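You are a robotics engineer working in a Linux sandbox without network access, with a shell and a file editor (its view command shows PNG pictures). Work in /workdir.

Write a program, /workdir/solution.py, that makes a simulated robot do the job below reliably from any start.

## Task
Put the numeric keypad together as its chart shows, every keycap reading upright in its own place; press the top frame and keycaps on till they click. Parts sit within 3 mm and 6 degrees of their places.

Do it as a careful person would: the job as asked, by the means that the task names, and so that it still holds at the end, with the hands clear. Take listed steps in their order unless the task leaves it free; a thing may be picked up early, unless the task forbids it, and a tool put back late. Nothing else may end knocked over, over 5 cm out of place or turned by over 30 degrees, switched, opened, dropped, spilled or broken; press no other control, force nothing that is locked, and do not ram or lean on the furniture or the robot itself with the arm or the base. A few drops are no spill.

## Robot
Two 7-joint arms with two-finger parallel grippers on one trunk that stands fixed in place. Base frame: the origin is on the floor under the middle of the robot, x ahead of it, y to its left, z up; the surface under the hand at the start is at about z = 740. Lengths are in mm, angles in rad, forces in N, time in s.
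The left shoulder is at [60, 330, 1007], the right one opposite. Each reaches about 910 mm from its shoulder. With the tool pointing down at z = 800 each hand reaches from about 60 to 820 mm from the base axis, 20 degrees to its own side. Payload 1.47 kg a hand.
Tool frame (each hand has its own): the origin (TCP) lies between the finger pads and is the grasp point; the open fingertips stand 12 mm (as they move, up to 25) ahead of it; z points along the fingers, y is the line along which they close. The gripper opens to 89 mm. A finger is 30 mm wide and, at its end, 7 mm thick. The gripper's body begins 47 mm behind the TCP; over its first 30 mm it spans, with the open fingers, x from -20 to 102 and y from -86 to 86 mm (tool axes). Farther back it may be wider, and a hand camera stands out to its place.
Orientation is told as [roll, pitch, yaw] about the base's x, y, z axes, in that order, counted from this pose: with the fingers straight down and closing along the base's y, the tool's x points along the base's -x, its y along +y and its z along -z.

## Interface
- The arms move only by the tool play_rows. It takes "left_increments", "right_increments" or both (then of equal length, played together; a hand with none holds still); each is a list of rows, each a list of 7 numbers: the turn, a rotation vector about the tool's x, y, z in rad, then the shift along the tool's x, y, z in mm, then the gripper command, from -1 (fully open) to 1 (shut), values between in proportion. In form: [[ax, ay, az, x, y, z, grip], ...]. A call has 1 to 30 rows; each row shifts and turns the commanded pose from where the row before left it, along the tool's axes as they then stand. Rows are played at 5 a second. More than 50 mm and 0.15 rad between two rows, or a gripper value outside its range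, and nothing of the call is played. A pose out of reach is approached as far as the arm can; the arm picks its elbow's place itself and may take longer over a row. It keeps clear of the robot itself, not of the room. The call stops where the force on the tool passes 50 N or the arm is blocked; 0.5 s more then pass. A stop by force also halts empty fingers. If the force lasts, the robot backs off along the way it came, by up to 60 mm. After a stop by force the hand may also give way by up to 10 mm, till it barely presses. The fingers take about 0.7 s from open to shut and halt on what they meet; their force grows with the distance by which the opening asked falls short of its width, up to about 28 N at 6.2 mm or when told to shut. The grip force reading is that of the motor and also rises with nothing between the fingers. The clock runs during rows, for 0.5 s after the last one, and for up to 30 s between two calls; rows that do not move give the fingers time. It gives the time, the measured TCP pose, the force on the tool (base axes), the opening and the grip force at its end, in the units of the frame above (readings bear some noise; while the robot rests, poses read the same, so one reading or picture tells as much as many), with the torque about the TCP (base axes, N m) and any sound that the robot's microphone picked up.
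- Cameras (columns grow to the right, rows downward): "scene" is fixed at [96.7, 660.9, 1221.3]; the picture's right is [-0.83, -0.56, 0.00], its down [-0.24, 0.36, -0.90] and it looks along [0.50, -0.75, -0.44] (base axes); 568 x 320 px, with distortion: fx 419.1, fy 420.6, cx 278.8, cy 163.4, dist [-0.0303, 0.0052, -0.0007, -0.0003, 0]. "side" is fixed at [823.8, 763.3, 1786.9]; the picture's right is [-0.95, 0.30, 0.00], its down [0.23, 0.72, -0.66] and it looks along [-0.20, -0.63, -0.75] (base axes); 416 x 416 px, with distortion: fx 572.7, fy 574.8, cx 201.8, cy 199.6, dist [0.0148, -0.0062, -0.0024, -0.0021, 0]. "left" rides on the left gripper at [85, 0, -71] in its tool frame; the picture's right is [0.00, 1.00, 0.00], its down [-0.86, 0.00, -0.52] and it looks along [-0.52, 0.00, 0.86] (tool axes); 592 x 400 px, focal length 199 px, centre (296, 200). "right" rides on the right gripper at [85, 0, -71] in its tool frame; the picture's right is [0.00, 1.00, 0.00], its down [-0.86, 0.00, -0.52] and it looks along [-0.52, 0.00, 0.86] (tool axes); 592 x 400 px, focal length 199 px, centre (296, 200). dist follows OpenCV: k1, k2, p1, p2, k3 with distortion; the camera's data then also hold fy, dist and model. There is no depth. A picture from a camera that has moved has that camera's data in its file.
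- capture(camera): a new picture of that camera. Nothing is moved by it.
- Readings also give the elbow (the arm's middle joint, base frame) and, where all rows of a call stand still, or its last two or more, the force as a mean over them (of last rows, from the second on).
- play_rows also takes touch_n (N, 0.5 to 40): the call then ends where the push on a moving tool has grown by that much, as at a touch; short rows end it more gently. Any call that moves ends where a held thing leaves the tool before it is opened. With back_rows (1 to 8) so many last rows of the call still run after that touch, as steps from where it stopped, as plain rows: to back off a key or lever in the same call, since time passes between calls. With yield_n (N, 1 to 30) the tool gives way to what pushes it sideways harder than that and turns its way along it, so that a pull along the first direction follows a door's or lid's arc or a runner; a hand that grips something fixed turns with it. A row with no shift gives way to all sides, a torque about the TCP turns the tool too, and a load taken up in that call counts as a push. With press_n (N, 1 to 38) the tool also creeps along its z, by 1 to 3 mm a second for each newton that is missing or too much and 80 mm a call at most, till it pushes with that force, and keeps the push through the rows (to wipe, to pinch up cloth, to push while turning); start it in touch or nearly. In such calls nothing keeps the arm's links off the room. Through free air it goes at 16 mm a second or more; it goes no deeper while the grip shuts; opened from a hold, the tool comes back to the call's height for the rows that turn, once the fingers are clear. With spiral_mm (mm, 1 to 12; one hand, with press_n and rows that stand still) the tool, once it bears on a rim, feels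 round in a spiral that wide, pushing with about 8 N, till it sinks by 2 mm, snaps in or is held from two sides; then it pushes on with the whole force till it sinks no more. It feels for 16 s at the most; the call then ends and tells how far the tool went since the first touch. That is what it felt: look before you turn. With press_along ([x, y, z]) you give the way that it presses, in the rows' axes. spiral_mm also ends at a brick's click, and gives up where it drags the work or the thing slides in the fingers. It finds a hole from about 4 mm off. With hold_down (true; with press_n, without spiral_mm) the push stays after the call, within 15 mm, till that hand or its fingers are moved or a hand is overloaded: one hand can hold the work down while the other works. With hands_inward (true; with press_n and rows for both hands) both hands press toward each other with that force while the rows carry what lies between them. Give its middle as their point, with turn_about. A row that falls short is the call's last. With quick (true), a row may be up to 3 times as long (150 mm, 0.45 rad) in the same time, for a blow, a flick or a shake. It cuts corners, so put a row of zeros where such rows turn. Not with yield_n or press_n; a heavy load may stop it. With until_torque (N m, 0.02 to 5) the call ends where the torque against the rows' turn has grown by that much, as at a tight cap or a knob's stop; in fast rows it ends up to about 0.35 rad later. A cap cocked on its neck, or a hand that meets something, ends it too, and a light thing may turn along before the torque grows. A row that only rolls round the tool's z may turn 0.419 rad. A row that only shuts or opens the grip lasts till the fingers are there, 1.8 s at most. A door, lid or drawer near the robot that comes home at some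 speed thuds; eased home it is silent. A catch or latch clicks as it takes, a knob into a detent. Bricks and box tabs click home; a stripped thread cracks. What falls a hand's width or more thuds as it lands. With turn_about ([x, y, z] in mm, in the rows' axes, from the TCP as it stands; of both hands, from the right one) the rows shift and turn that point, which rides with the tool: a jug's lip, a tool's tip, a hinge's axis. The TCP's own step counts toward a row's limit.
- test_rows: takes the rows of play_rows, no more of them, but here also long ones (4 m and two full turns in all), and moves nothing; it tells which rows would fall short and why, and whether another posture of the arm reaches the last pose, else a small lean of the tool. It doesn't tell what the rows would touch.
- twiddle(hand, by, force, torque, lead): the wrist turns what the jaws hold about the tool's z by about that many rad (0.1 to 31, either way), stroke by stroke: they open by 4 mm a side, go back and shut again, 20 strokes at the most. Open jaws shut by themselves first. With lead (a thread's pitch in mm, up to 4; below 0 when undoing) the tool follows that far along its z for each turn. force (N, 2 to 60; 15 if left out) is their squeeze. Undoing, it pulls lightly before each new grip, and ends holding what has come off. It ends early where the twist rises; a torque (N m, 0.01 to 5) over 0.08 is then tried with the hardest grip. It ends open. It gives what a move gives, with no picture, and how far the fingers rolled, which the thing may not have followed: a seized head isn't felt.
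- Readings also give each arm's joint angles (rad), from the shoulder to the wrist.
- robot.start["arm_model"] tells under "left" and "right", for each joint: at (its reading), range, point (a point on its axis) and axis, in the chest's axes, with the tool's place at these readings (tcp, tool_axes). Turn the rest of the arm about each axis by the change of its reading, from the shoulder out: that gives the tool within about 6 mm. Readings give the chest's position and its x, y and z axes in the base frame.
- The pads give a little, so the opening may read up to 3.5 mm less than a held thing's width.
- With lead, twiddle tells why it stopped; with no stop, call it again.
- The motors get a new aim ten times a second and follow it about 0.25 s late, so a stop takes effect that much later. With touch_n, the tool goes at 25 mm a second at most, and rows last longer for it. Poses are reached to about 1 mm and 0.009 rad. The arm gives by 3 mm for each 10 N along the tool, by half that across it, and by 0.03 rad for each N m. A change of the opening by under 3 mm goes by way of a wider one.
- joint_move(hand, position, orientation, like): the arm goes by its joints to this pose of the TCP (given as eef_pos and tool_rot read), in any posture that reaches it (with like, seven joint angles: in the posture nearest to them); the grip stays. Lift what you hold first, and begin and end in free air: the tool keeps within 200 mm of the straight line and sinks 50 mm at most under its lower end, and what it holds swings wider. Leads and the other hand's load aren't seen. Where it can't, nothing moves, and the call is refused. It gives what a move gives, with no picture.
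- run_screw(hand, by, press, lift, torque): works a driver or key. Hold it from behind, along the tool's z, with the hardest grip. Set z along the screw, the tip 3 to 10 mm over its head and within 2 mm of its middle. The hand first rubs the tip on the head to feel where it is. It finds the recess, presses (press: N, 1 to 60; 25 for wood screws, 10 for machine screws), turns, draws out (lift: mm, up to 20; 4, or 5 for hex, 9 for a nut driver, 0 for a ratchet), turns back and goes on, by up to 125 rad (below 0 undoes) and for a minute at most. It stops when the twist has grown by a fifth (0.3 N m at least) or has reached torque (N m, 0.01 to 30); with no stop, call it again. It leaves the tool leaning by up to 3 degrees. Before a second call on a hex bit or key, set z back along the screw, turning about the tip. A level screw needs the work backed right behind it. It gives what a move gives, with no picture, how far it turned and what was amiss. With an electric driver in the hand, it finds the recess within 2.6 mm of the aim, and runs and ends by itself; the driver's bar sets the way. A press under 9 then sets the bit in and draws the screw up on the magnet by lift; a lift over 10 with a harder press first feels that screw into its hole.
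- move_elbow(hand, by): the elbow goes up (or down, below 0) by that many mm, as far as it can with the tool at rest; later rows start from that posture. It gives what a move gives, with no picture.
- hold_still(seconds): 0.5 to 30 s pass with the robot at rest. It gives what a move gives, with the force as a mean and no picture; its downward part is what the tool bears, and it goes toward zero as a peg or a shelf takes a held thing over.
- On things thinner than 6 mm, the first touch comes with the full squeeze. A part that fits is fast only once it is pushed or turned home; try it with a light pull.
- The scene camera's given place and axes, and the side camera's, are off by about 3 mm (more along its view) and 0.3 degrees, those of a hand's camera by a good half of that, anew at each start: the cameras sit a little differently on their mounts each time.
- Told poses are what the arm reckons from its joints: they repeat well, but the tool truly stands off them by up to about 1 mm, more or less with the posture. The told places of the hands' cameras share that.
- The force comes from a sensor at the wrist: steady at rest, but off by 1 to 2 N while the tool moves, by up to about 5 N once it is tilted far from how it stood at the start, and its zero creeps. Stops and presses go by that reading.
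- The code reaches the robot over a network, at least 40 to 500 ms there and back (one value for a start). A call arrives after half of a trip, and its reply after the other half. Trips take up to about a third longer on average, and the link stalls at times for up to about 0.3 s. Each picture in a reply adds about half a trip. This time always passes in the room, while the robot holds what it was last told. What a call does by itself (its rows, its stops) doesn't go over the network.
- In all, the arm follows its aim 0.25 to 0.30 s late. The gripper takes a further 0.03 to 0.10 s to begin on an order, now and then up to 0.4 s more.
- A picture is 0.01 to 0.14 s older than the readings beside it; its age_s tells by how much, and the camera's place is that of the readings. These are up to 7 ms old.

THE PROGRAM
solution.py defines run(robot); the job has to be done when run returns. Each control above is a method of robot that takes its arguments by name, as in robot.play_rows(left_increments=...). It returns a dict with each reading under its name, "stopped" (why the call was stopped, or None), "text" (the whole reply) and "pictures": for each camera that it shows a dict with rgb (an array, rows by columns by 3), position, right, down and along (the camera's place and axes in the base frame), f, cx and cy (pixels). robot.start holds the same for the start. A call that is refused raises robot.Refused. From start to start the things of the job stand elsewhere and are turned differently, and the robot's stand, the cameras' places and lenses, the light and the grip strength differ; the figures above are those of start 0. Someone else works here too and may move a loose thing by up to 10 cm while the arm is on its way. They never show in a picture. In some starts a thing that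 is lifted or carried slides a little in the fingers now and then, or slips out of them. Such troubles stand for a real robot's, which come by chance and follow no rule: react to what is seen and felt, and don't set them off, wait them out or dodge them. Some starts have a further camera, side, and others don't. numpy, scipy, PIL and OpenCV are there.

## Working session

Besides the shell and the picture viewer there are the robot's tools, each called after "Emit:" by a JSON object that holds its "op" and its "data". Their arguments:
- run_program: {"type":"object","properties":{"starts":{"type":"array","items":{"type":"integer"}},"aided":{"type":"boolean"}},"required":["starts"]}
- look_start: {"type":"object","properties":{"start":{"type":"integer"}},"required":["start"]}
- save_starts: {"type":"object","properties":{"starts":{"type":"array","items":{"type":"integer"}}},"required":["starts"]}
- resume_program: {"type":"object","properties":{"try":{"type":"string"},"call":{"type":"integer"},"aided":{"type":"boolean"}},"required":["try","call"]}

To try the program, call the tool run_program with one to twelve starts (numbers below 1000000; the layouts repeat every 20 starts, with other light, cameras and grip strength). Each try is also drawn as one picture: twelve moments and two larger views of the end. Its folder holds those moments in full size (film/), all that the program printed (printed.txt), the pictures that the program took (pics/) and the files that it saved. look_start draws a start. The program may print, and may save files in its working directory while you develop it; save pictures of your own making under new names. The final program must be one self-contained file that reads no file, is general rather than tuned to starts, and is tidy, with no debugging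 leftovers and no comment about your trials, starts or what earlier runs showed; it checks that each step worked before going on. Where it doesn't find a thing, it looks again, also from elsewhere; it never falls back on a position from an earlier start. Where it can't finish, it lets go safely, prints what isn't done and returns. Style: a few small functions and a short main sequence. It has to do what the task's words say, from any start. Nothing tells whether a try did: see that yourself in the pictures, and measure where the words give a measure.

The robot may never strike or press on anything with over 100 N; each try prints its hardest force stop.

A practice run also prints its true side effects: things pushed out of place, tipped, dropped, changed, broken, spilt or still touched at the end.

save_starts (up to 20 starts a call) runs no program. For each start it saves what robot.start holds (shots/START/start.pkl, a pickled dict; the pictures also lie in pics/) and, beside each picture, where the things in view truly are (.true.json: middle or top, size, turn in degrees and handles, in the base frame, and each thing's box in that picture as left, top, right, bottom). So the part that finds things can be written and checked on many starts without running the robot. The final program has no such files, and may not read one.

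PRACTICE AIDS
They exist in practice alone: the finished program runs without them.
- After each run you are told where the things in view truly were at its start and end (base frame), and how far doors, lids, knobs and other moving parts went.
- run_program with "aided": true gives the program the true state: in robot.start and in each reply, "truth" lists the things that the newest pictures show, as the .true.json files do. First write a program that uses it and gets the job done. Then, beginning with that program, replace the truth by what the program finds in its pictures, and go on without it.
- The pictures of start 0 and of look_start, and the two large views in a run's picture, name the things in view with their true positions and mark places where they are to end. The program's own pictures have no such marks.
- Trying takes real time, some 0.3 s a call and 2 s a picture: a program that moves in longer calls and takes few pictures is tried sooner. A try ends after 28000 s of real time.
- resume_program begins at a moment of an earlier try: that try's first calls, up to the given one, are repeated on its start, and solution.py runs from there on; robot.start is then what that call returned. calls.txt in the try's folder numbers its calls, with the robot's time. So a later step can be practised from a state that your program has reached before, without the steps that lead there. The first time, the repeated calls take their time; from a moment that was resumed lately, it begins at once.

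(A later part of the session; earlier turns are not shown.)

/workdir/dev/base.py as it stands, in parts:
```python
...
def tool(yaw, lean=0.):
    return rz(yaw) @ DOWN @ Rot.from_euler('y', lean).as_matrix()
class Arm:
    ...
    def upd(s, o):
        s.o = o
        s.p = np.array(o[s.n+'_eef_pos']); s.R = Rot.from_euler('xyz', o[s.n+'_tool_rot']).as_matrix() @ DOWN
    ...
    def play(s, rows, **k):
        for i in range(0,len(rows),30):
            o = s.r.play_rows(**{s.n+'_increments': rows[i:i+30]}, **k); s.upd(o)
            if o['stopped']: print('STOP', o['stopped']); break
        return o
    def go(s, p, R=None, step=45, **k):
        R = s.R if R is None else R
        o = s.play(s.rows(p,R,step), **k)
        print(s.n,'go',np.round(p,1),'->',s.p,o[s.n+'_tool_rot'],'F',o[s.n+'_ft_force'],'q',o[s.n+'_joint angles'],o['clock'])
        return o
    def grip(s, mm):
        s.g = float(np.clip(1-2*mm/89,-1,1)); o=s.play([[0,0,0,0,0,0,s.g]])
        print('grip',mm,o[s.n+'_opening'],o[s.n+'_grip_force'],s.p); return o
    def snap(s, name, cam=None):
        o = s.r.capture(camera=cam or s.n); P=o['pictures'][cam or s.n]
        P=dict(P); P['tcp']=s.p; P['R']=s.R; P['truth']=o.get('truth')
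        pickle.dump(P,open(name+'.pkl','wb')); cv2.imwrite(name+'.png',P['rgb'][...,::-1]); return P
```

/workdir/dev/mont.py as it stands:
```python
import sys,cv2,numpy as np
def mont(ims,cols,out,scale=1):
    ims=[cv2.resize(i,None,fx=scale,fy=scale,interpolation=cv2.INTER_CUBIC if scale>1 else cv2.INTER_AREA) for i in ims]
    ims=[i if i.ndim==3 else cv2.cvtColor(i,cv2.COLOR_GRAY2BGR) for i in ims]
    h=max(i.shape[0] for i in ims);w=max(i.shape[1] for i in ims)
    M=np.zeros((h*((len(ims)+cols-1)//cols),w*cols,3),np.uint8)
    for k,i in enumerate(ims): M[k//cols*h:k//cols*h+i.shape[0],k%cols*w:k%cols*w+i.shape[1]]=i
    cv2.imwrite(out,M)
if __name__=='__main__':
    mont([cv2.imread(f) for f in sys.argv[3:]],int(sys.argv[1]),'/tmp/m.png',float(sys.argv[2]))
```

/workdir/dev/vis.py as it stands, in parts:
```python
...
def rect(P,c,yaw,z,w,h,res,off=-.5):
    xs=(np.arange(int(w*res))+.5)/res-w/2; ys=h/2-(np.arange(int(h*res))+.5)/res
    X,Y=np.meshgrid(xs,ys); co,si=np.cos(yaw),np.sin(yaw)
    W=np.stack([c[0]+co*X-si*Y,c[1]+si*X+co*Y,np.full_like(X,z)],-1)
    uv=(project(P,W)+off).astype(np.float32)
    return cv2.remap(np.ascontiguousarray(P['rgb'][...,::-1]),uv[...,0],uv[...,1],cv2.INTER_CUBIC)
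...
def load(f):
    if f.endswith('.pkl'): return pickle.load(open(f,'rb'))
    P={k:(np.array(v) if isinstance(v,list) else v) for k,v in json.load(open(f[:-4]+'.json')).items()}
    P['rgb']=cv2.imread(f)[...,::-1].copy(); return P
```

View /tmp/case.png

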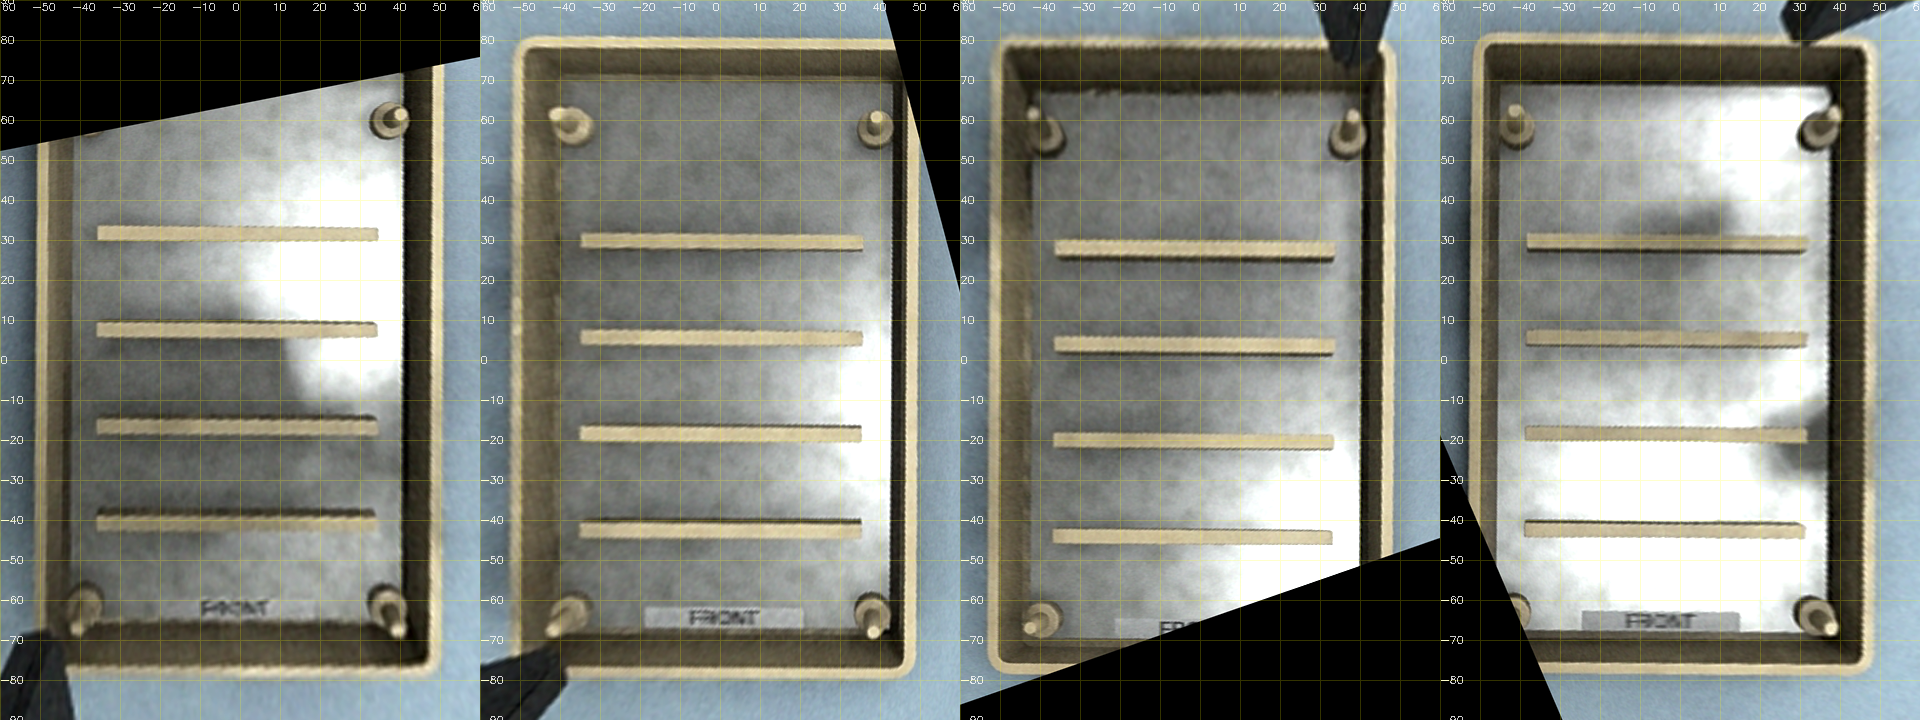

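View /tmp/board.png

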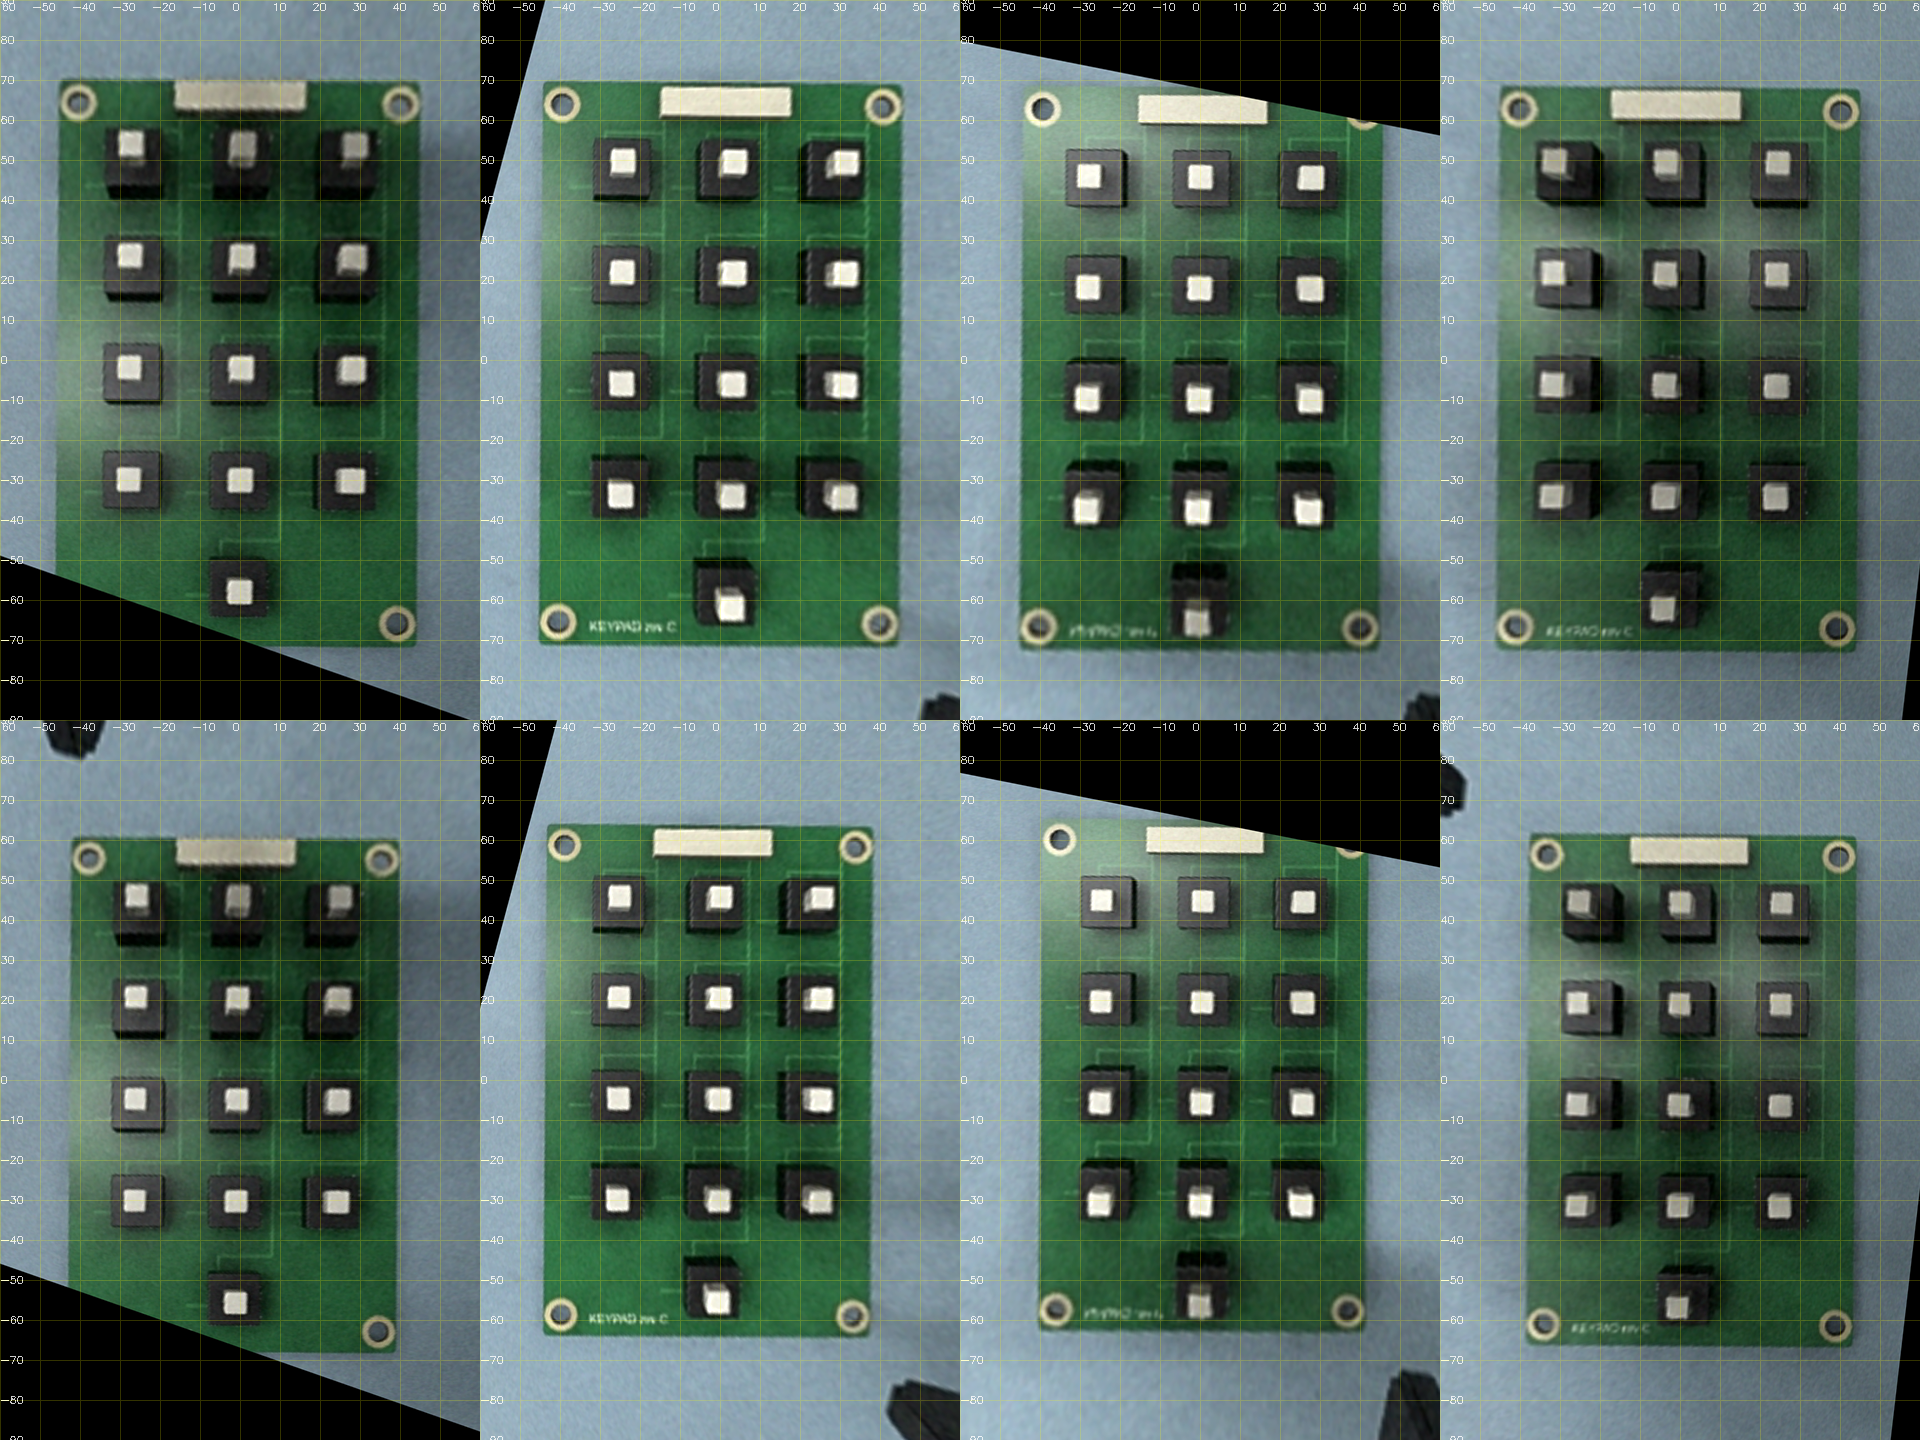

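View /tmp/frame.png

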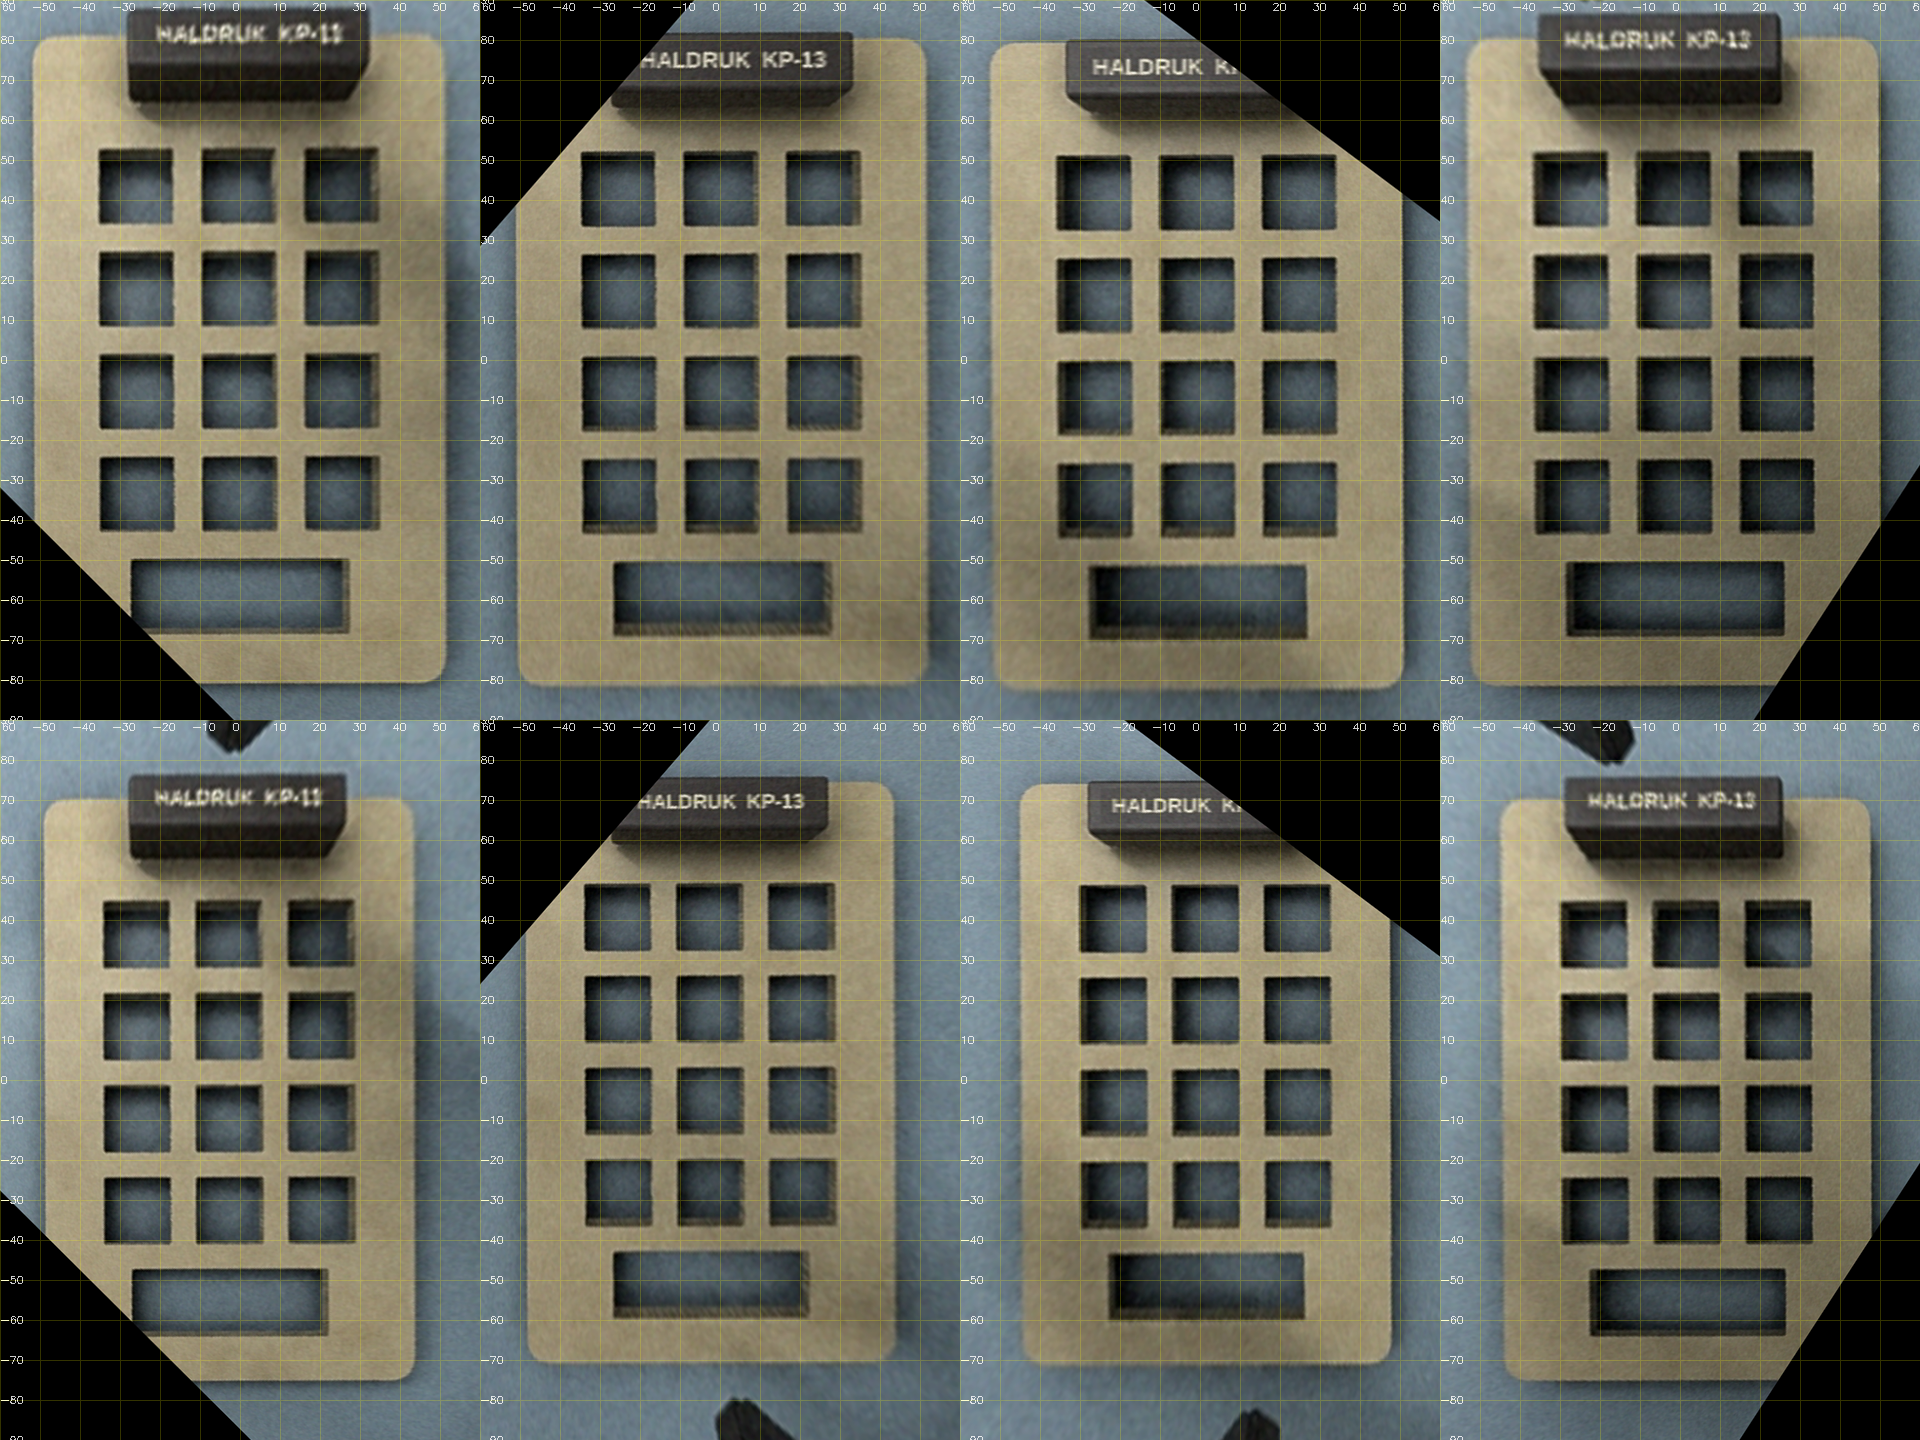

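View /tmp/m.png

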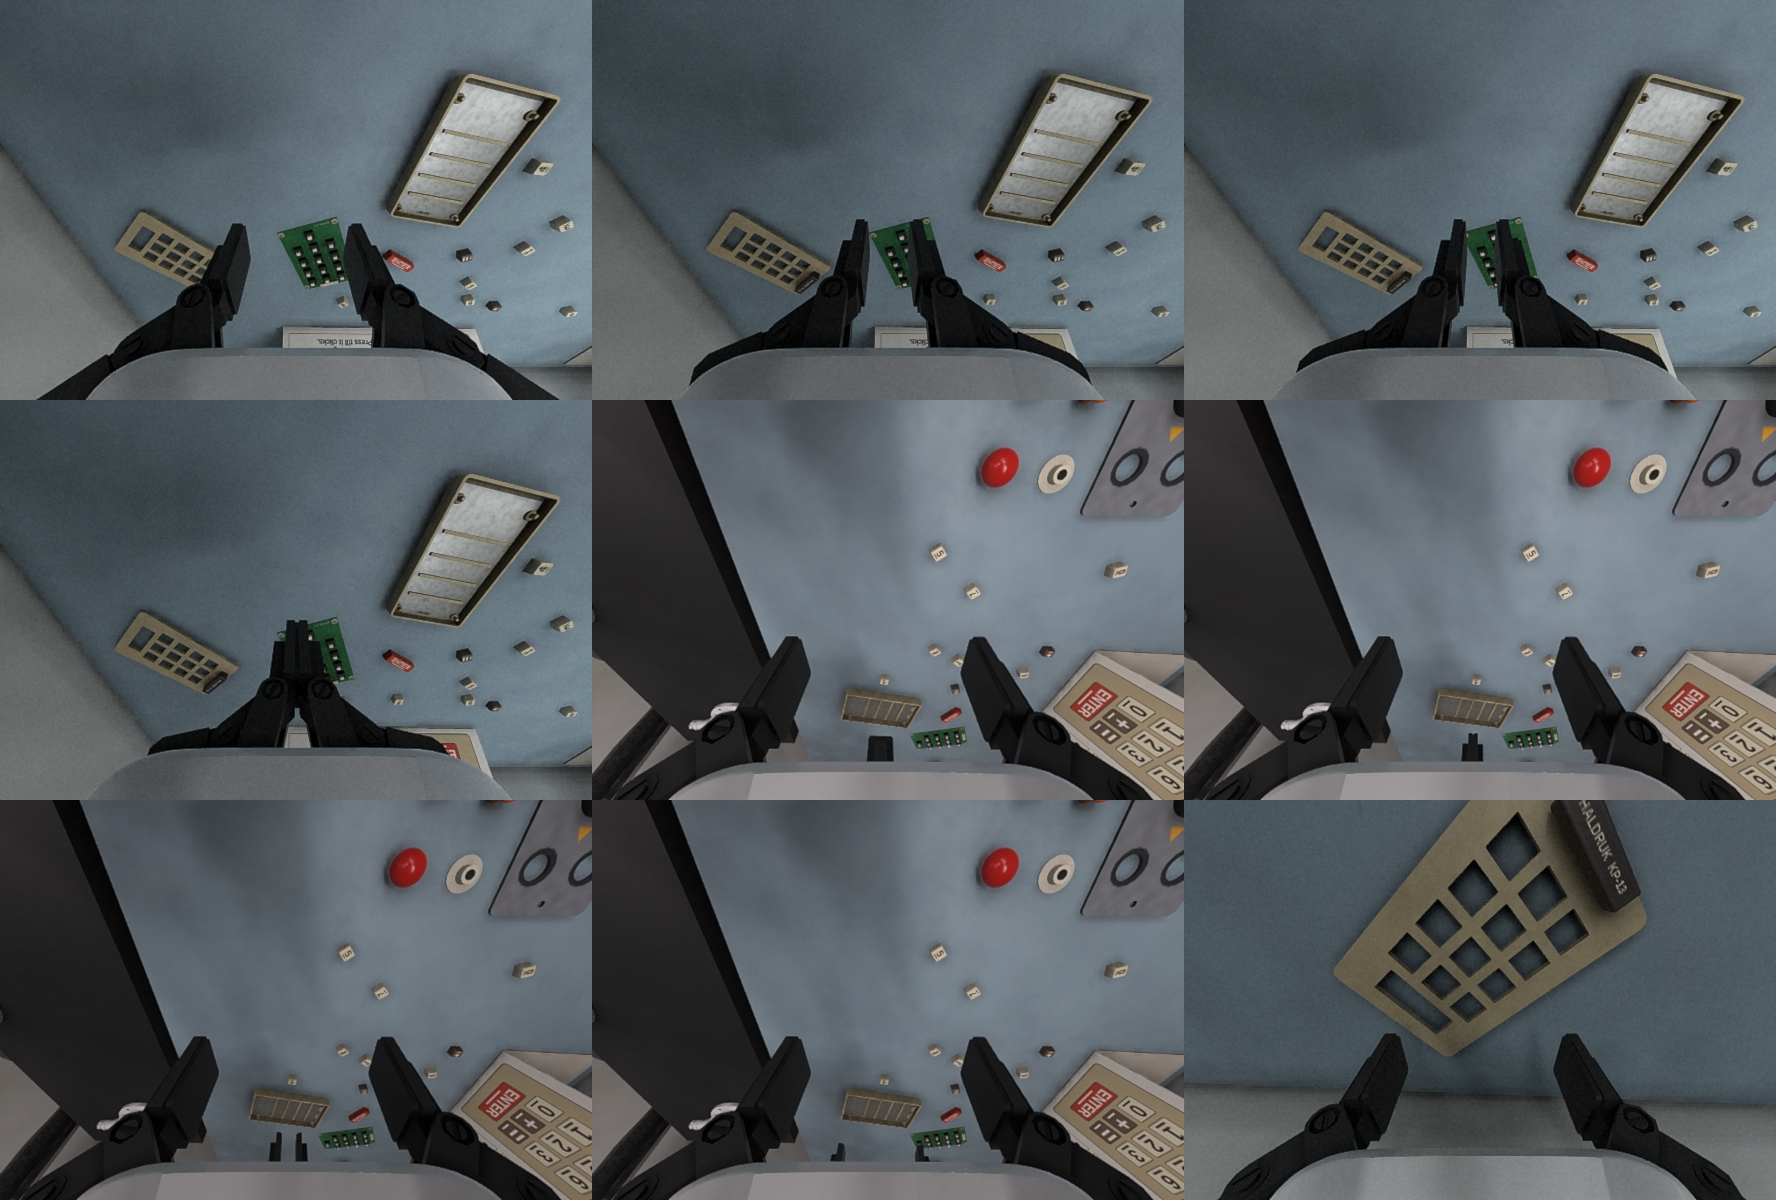

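```bash
cd /workdir/dev; cat > t2.py <<'E'
from vis import *
ims=[]
for s in range(20):
    P=pickle.load(open(f'../shots/{s}/start.pkl','rb'))['pictures']
    im=rect(P['side'],(600,-100),-np.pi/2,740,1600,1000,.3)
    for x in range(200,1101,100):
        v=int((1100-x)*.3); cv2.line(im,(0,v),(12,v),(0,255,255)); cv2.putText(im,str(x),(14,v+4),0,.35,(0,255,255))
    for y in range(-800,701,200):
        u=int((700-y)*.3); cv2.line(im,(u,290),(u,300),(0,255,255)); cv2.putText(im,str(y),(u-12,288),0,.35,(0,255,255))
    for y in (330,-330): cv2.circle(im,(int((700-y)*.3),int((1100-60)*.3)),int(715*.3),(0,0,255))
    cv2.putText(im,str(s),(440,20),0,.6,(0,0,255),2)
    ims.append(im)
mont(ims,4,'/tmp/m.png')
E
python3 t2.py; cd ..; cat dev/base.py > solution.py; cat >> solution.py <<'E'
def run(robot):
    L,R=Arm(robot,'left'),Arm(robot,'right')
    def show(t,o): print(t,o['right_eef_pos'],o['right_tool_rot'],o['right_ft_force'],o['clock'],o['stopped'])
    R.go([400,-400,800],tool(-2))
    for i in range(3): show('still',robot.hold_still(seconds=.5))
    for i in range(3): show('zero',R.play([[0,0,0,0,0,0,-1]]))
    for i in range(6): show('x+.2',R.play([[0,0,0,*map(float,R.R.T@[.2,0,0]),-1]]))
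    for i in range(6): show('x-.2',R.play([[0,0,0,*map(float,R.R.T@[-.2,0,0]),-1]]))
    for i in range(3): show('y+1',R.play([[0,0,0,*map(float,R.R.T@[0,1,0]),-1]]))
    for i in range(3): show('y-1',R.play([[0,0,0,*map(float,R.R.T@[0,-1,0]),-1]]))
    for i in range(3): show('z-5',R.play([[0,0,0,*map(float,R.R.T@[0,0,-5]),-1]]))
    for i in range(3): R.go([400,-400,800],tool(-2))
    for mm in (89,76,66,45,30,18,8,0):
        R.grip(mm)
        R.go([400,-400,772],tool(-2))
        o=R.go([400,-400,745],tool(-2),step=1,touch_n=3); show('touch',o)
        o=robot.hold_still(seconds=.5); show('still',o); R.upd(o)
        R.go([400,-400,775],tool(-2))
    print(o['text'])
    print(robot.test_rows(right_increments=[[0,0,0,*map(float,R.R.T@[500,0,0]),-1]]))
    o=robot.joint_move(hand='right',position=[500,-300,900],orientation=[0,0,1.5]); print(o['text'])
E
```

```text
(no output)
```

View /tmp/m.png

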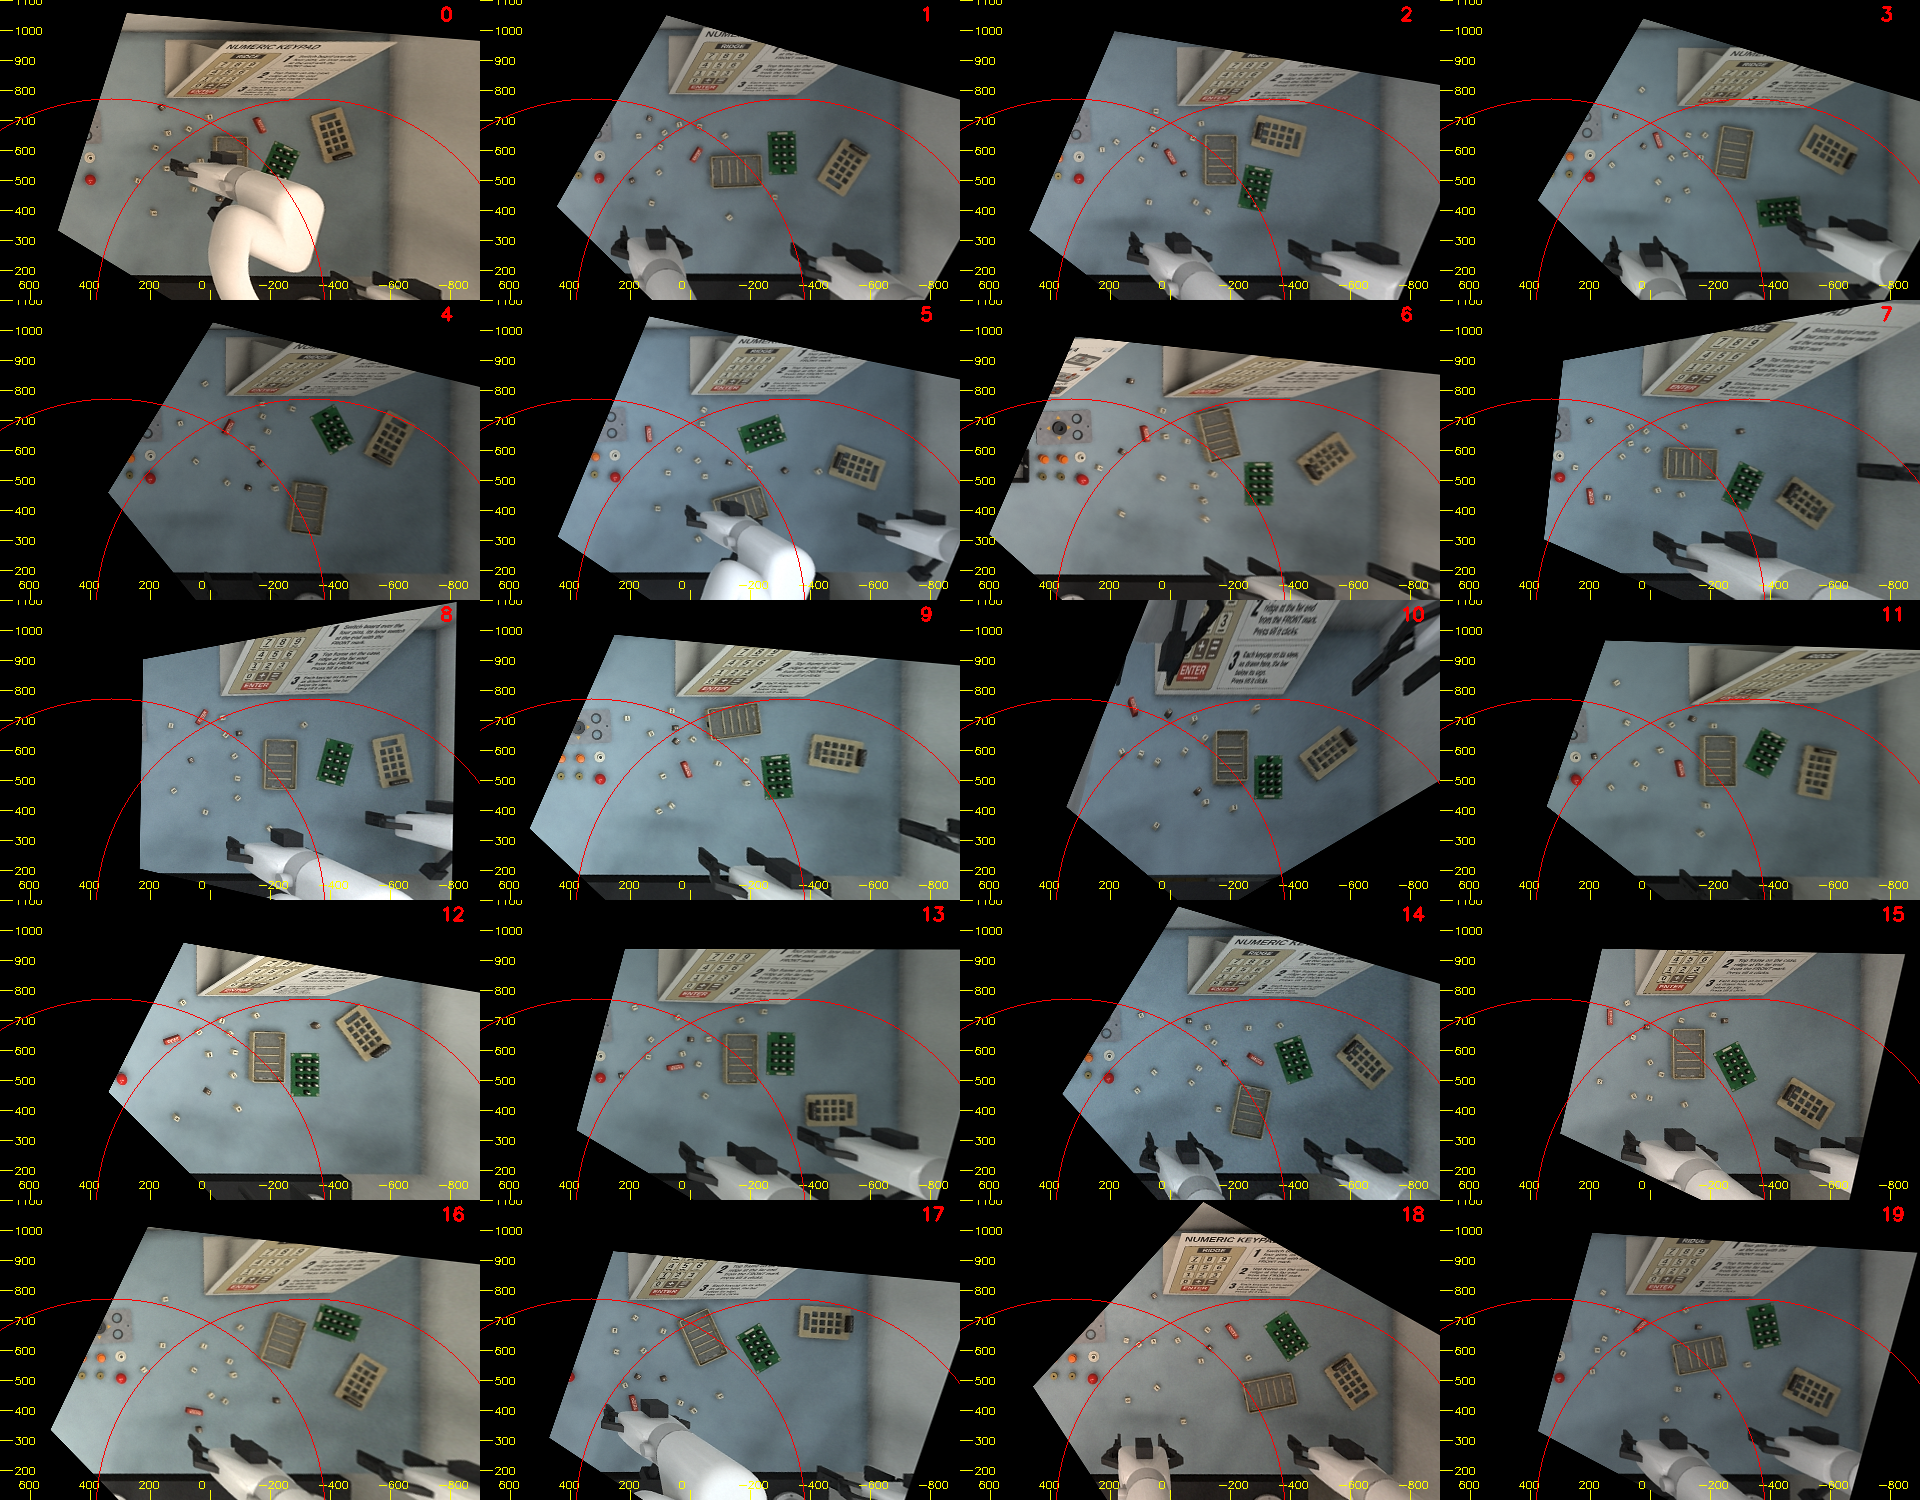

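Emit:
{"op": "run_program", "data": {"starts": [0], "aided": true}}

```text
start 0: the program ran to its end; ended at 95 s after 73 calls; force stops 0; side effects: none; picture: runs/004_start0/film.png
truly, at the start (base frame, mm): keypad case middle [572.0, -60.0, 749.0], turned -90.0 degrees; switch board middle [554.0, -229.0, 746.0], turned -114.0 degrees; top frame middle [659.0, -402.0, 750.0], turned 108.0 degrees; seven keycap middle [478.0, 57.0, 746.0], turned -103.0 degrees; eight keycap middle [677.0, 76.0, 746.0], turned -29.0 degrees; nine keycap middle [505.0, 244.0, 746.0], turned 69.0 degrees; four keycap middle [546.0, 148.0, 746.0], turned -2.0 degrees; five keycap middle [614.0, 185.0, 746.0], turned -23.0 degrees; six keycap middle [717.0, 7.0, 746.0], turned -80.0 degrees; one keycap middle [549.0, 76.0, 746.0], turned -32.0 degrees; two keycap middle [571.0, 35.0, 746.0], turned -84.0 degrees; three keycap middle [399.0, 190.0, 746.0], turned -178.0 degrees; zero keycap middle [663.0, 143.0, 746.0], turned -79.0 degrees; plus keycap middle [445.0, -28.0, 746.0], turned 2.0 degrees; equals keycap middle [747.0, 163.0, 746.0], turned -53.0 degrees; enter keycap middle [690.0, -161.0, 746.0], turned -153.0 degrees
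truly, at the end (base frame, mm): keypad case middle [572.0, -60.0, 749.0], turned -90.0 degrees; switch board middle [554.0, -229.0, 746.0], turned -114.0 degrees; top frame middle [659.0, -402.0, 750.0], turned 108.0 degrees; seven keycap middle [478.0, 57.0, 746.0], turned -103.0 degrees; eight keycap middle [677.0, 76.0, 746.0], turned -29.0 degrees; nine keycap middle [505.0, 244.0, 746.0], turned 69.0 degrees; four keycap middle [546.0, 148.0, 746.0], turned -2.0 degrees; five keycap middle [614.0, 185.0, 746.0], turned -23.0 degrees; six keycap middle [717.0, 7.0, 746.0], turned -80.0 degrees; one keycap middle [549.0, 76.0, 746.0], turned -32.0 degrees; two keycap middle [571.0, 35.0, 746.0], turned -84.0 degrees; three keycap middle [399.0, 190.0, 746.0], turned -178.0 degrees; zero keycap middle [663.0, 143.0, 746.0], turned -79.0 degrees; plus keycap middle [445.0, -28.0, 746.0], turned 2.0 degrees; equals keycap middle [747.0, 163.0, 746.0], turned -53.0 degrees; enter keycap middle [690.0, -161.0, 746.0], turned -153.0 degrees
[478.0, 57.0, 746.0], 'size': [18.0, 18.0, 12.0], 'yaw': -103.0, 'tilt': 0, 'foot_top_z': [740.0, 752.0]}, {'name': 'eight keycap', 'centre': [677.0, 76.0, 746.0], 'size': [18.0, 18.0, 12.0], 'yaw': -29.0, 'tilt': 0, 'foot_top_z': [740.0, 752.0]}, {'name': 'nine keycap', 'centre': [505.0, 244.0, 746.0], 'size': [18.0, 18.0, 12.0], 'yaw': 69.0, 'tilt': 0, 'foot_top_z': [740.0, 752.0]}, {'name': 'four keycap', 'centre': [546.0, 148.0, 746.0], 'size': [18.0, 18.0, 12.0], 'yaw': -2.0, 'tilt': 0, 'foot_top_z': [740.0, 752.0]}, {'name': 'five keycap', 'centre': [614.0, 185.0, 746.0], 'size': [18.0, 18.0, 12.0], 'yaw': -23.0, 'tilt': 0, 'foot_top_z': [740.0, 752.0]}, {'name': 'six keycap', 'centre': [717.0, 7.0, 746.0], 'size': [18.0, 18.0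, 12.0], 'yaw': -80.0, 'tilt': 0, 'foot_top_z': [740.0, 752.0]}, {'name': 'one keycap', 'centre': [549.0, 76.0, 746.0], 'size': [18.0, 18.0, 12.0], 'yaw': -32.0, 'tilt': 0, 'foot_top_z': [740.0, 752.0]}, {'name': 'two keycap', 'centre': [571.0, 35.0, 746.0], 'size': [18.0, 18.0, 12.0], 'yaw': -84.0, 'tilt': 0, 'foot_top_z': [740.0, 752.0]}, {'name': 'three keycap', 'centre': [399.0, 190.0, 746.0], 'size': [18.0, 18.0, 12.0], 'yaw': -178.0, 'tilt': 0, 'foot_top_z': [740.0, 752.0]}, {'name': 'zero keycap', 'centre': [663.0, 143.0, 746.0], 'size': [18.0, 18.0, 12.0], 'yaw': -79.0, 'tilt': 0, 'foot_top_z': [740.0, 752.0]}, {'name': 'plus keycap', 'centre': [445.0, -28.0, 746.0], 'size': [18.0, 18.0, 12.0], 'yaw': 2.0, 'tilt': 0, 'foot_top_z': [740.0, 752.0]}, {'name': 'equals keycap', 'centre': [747.0, 163.0, 746.0], 'size': [18.0, 18.0, 12.0], 'yaw': -53.0, 'tilt': 0, 'foot_top_z': [740.0, 752.0]}, {'name': 'enter keycap', 'centre': [690.0, -161.0, 746.0], 'size': [54.0, 18.0, 12.0], 'yaw': -153.0, 'tilt': 0, 'foot_top_z': [740.0, 752.0]}], 'pictures': {}}
clock: 95.3
left_eef_pos: [616.2, 216.2, 979.6]
left_tool_rot: [0.0, 0.0, 0.0]
left_ft_force: [0.0, 0.0, -0.4]
left_torque: [-0.02, -0.01, 0.01]
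left_opening: 88.7
left_grip_force: 0.1
left_joint angles: [-0.482, 0.449, 0.855, 1.578, -0.349, 1.276, -2.714]
left_elbow: [218.0, 367.9, 1255.8]
right_eef_pos: [500.3, -299.8, 900.4]
right_tool_rot: [-0.002, 0.002, 1.497]
right_ft_force: [0.1, 0.4, 0.0]
right_torque: [-0.07, 0.03, -0.01]
right_opening: 0.0
right_grip_force: 22.9
right_joint angles: [0.321, -0.012, -0.253, 2.257, -0.005, 0.894, 1.717]
right_elbow: [109.2, -326.9, 1301.0]
chest position: [0.1, -0.1, 1007.0]
chest axes: [[1.0, 0.0, 0.0], [0.0, 1.0, 0.0], [0.0, 0.0, 1.0]]
```

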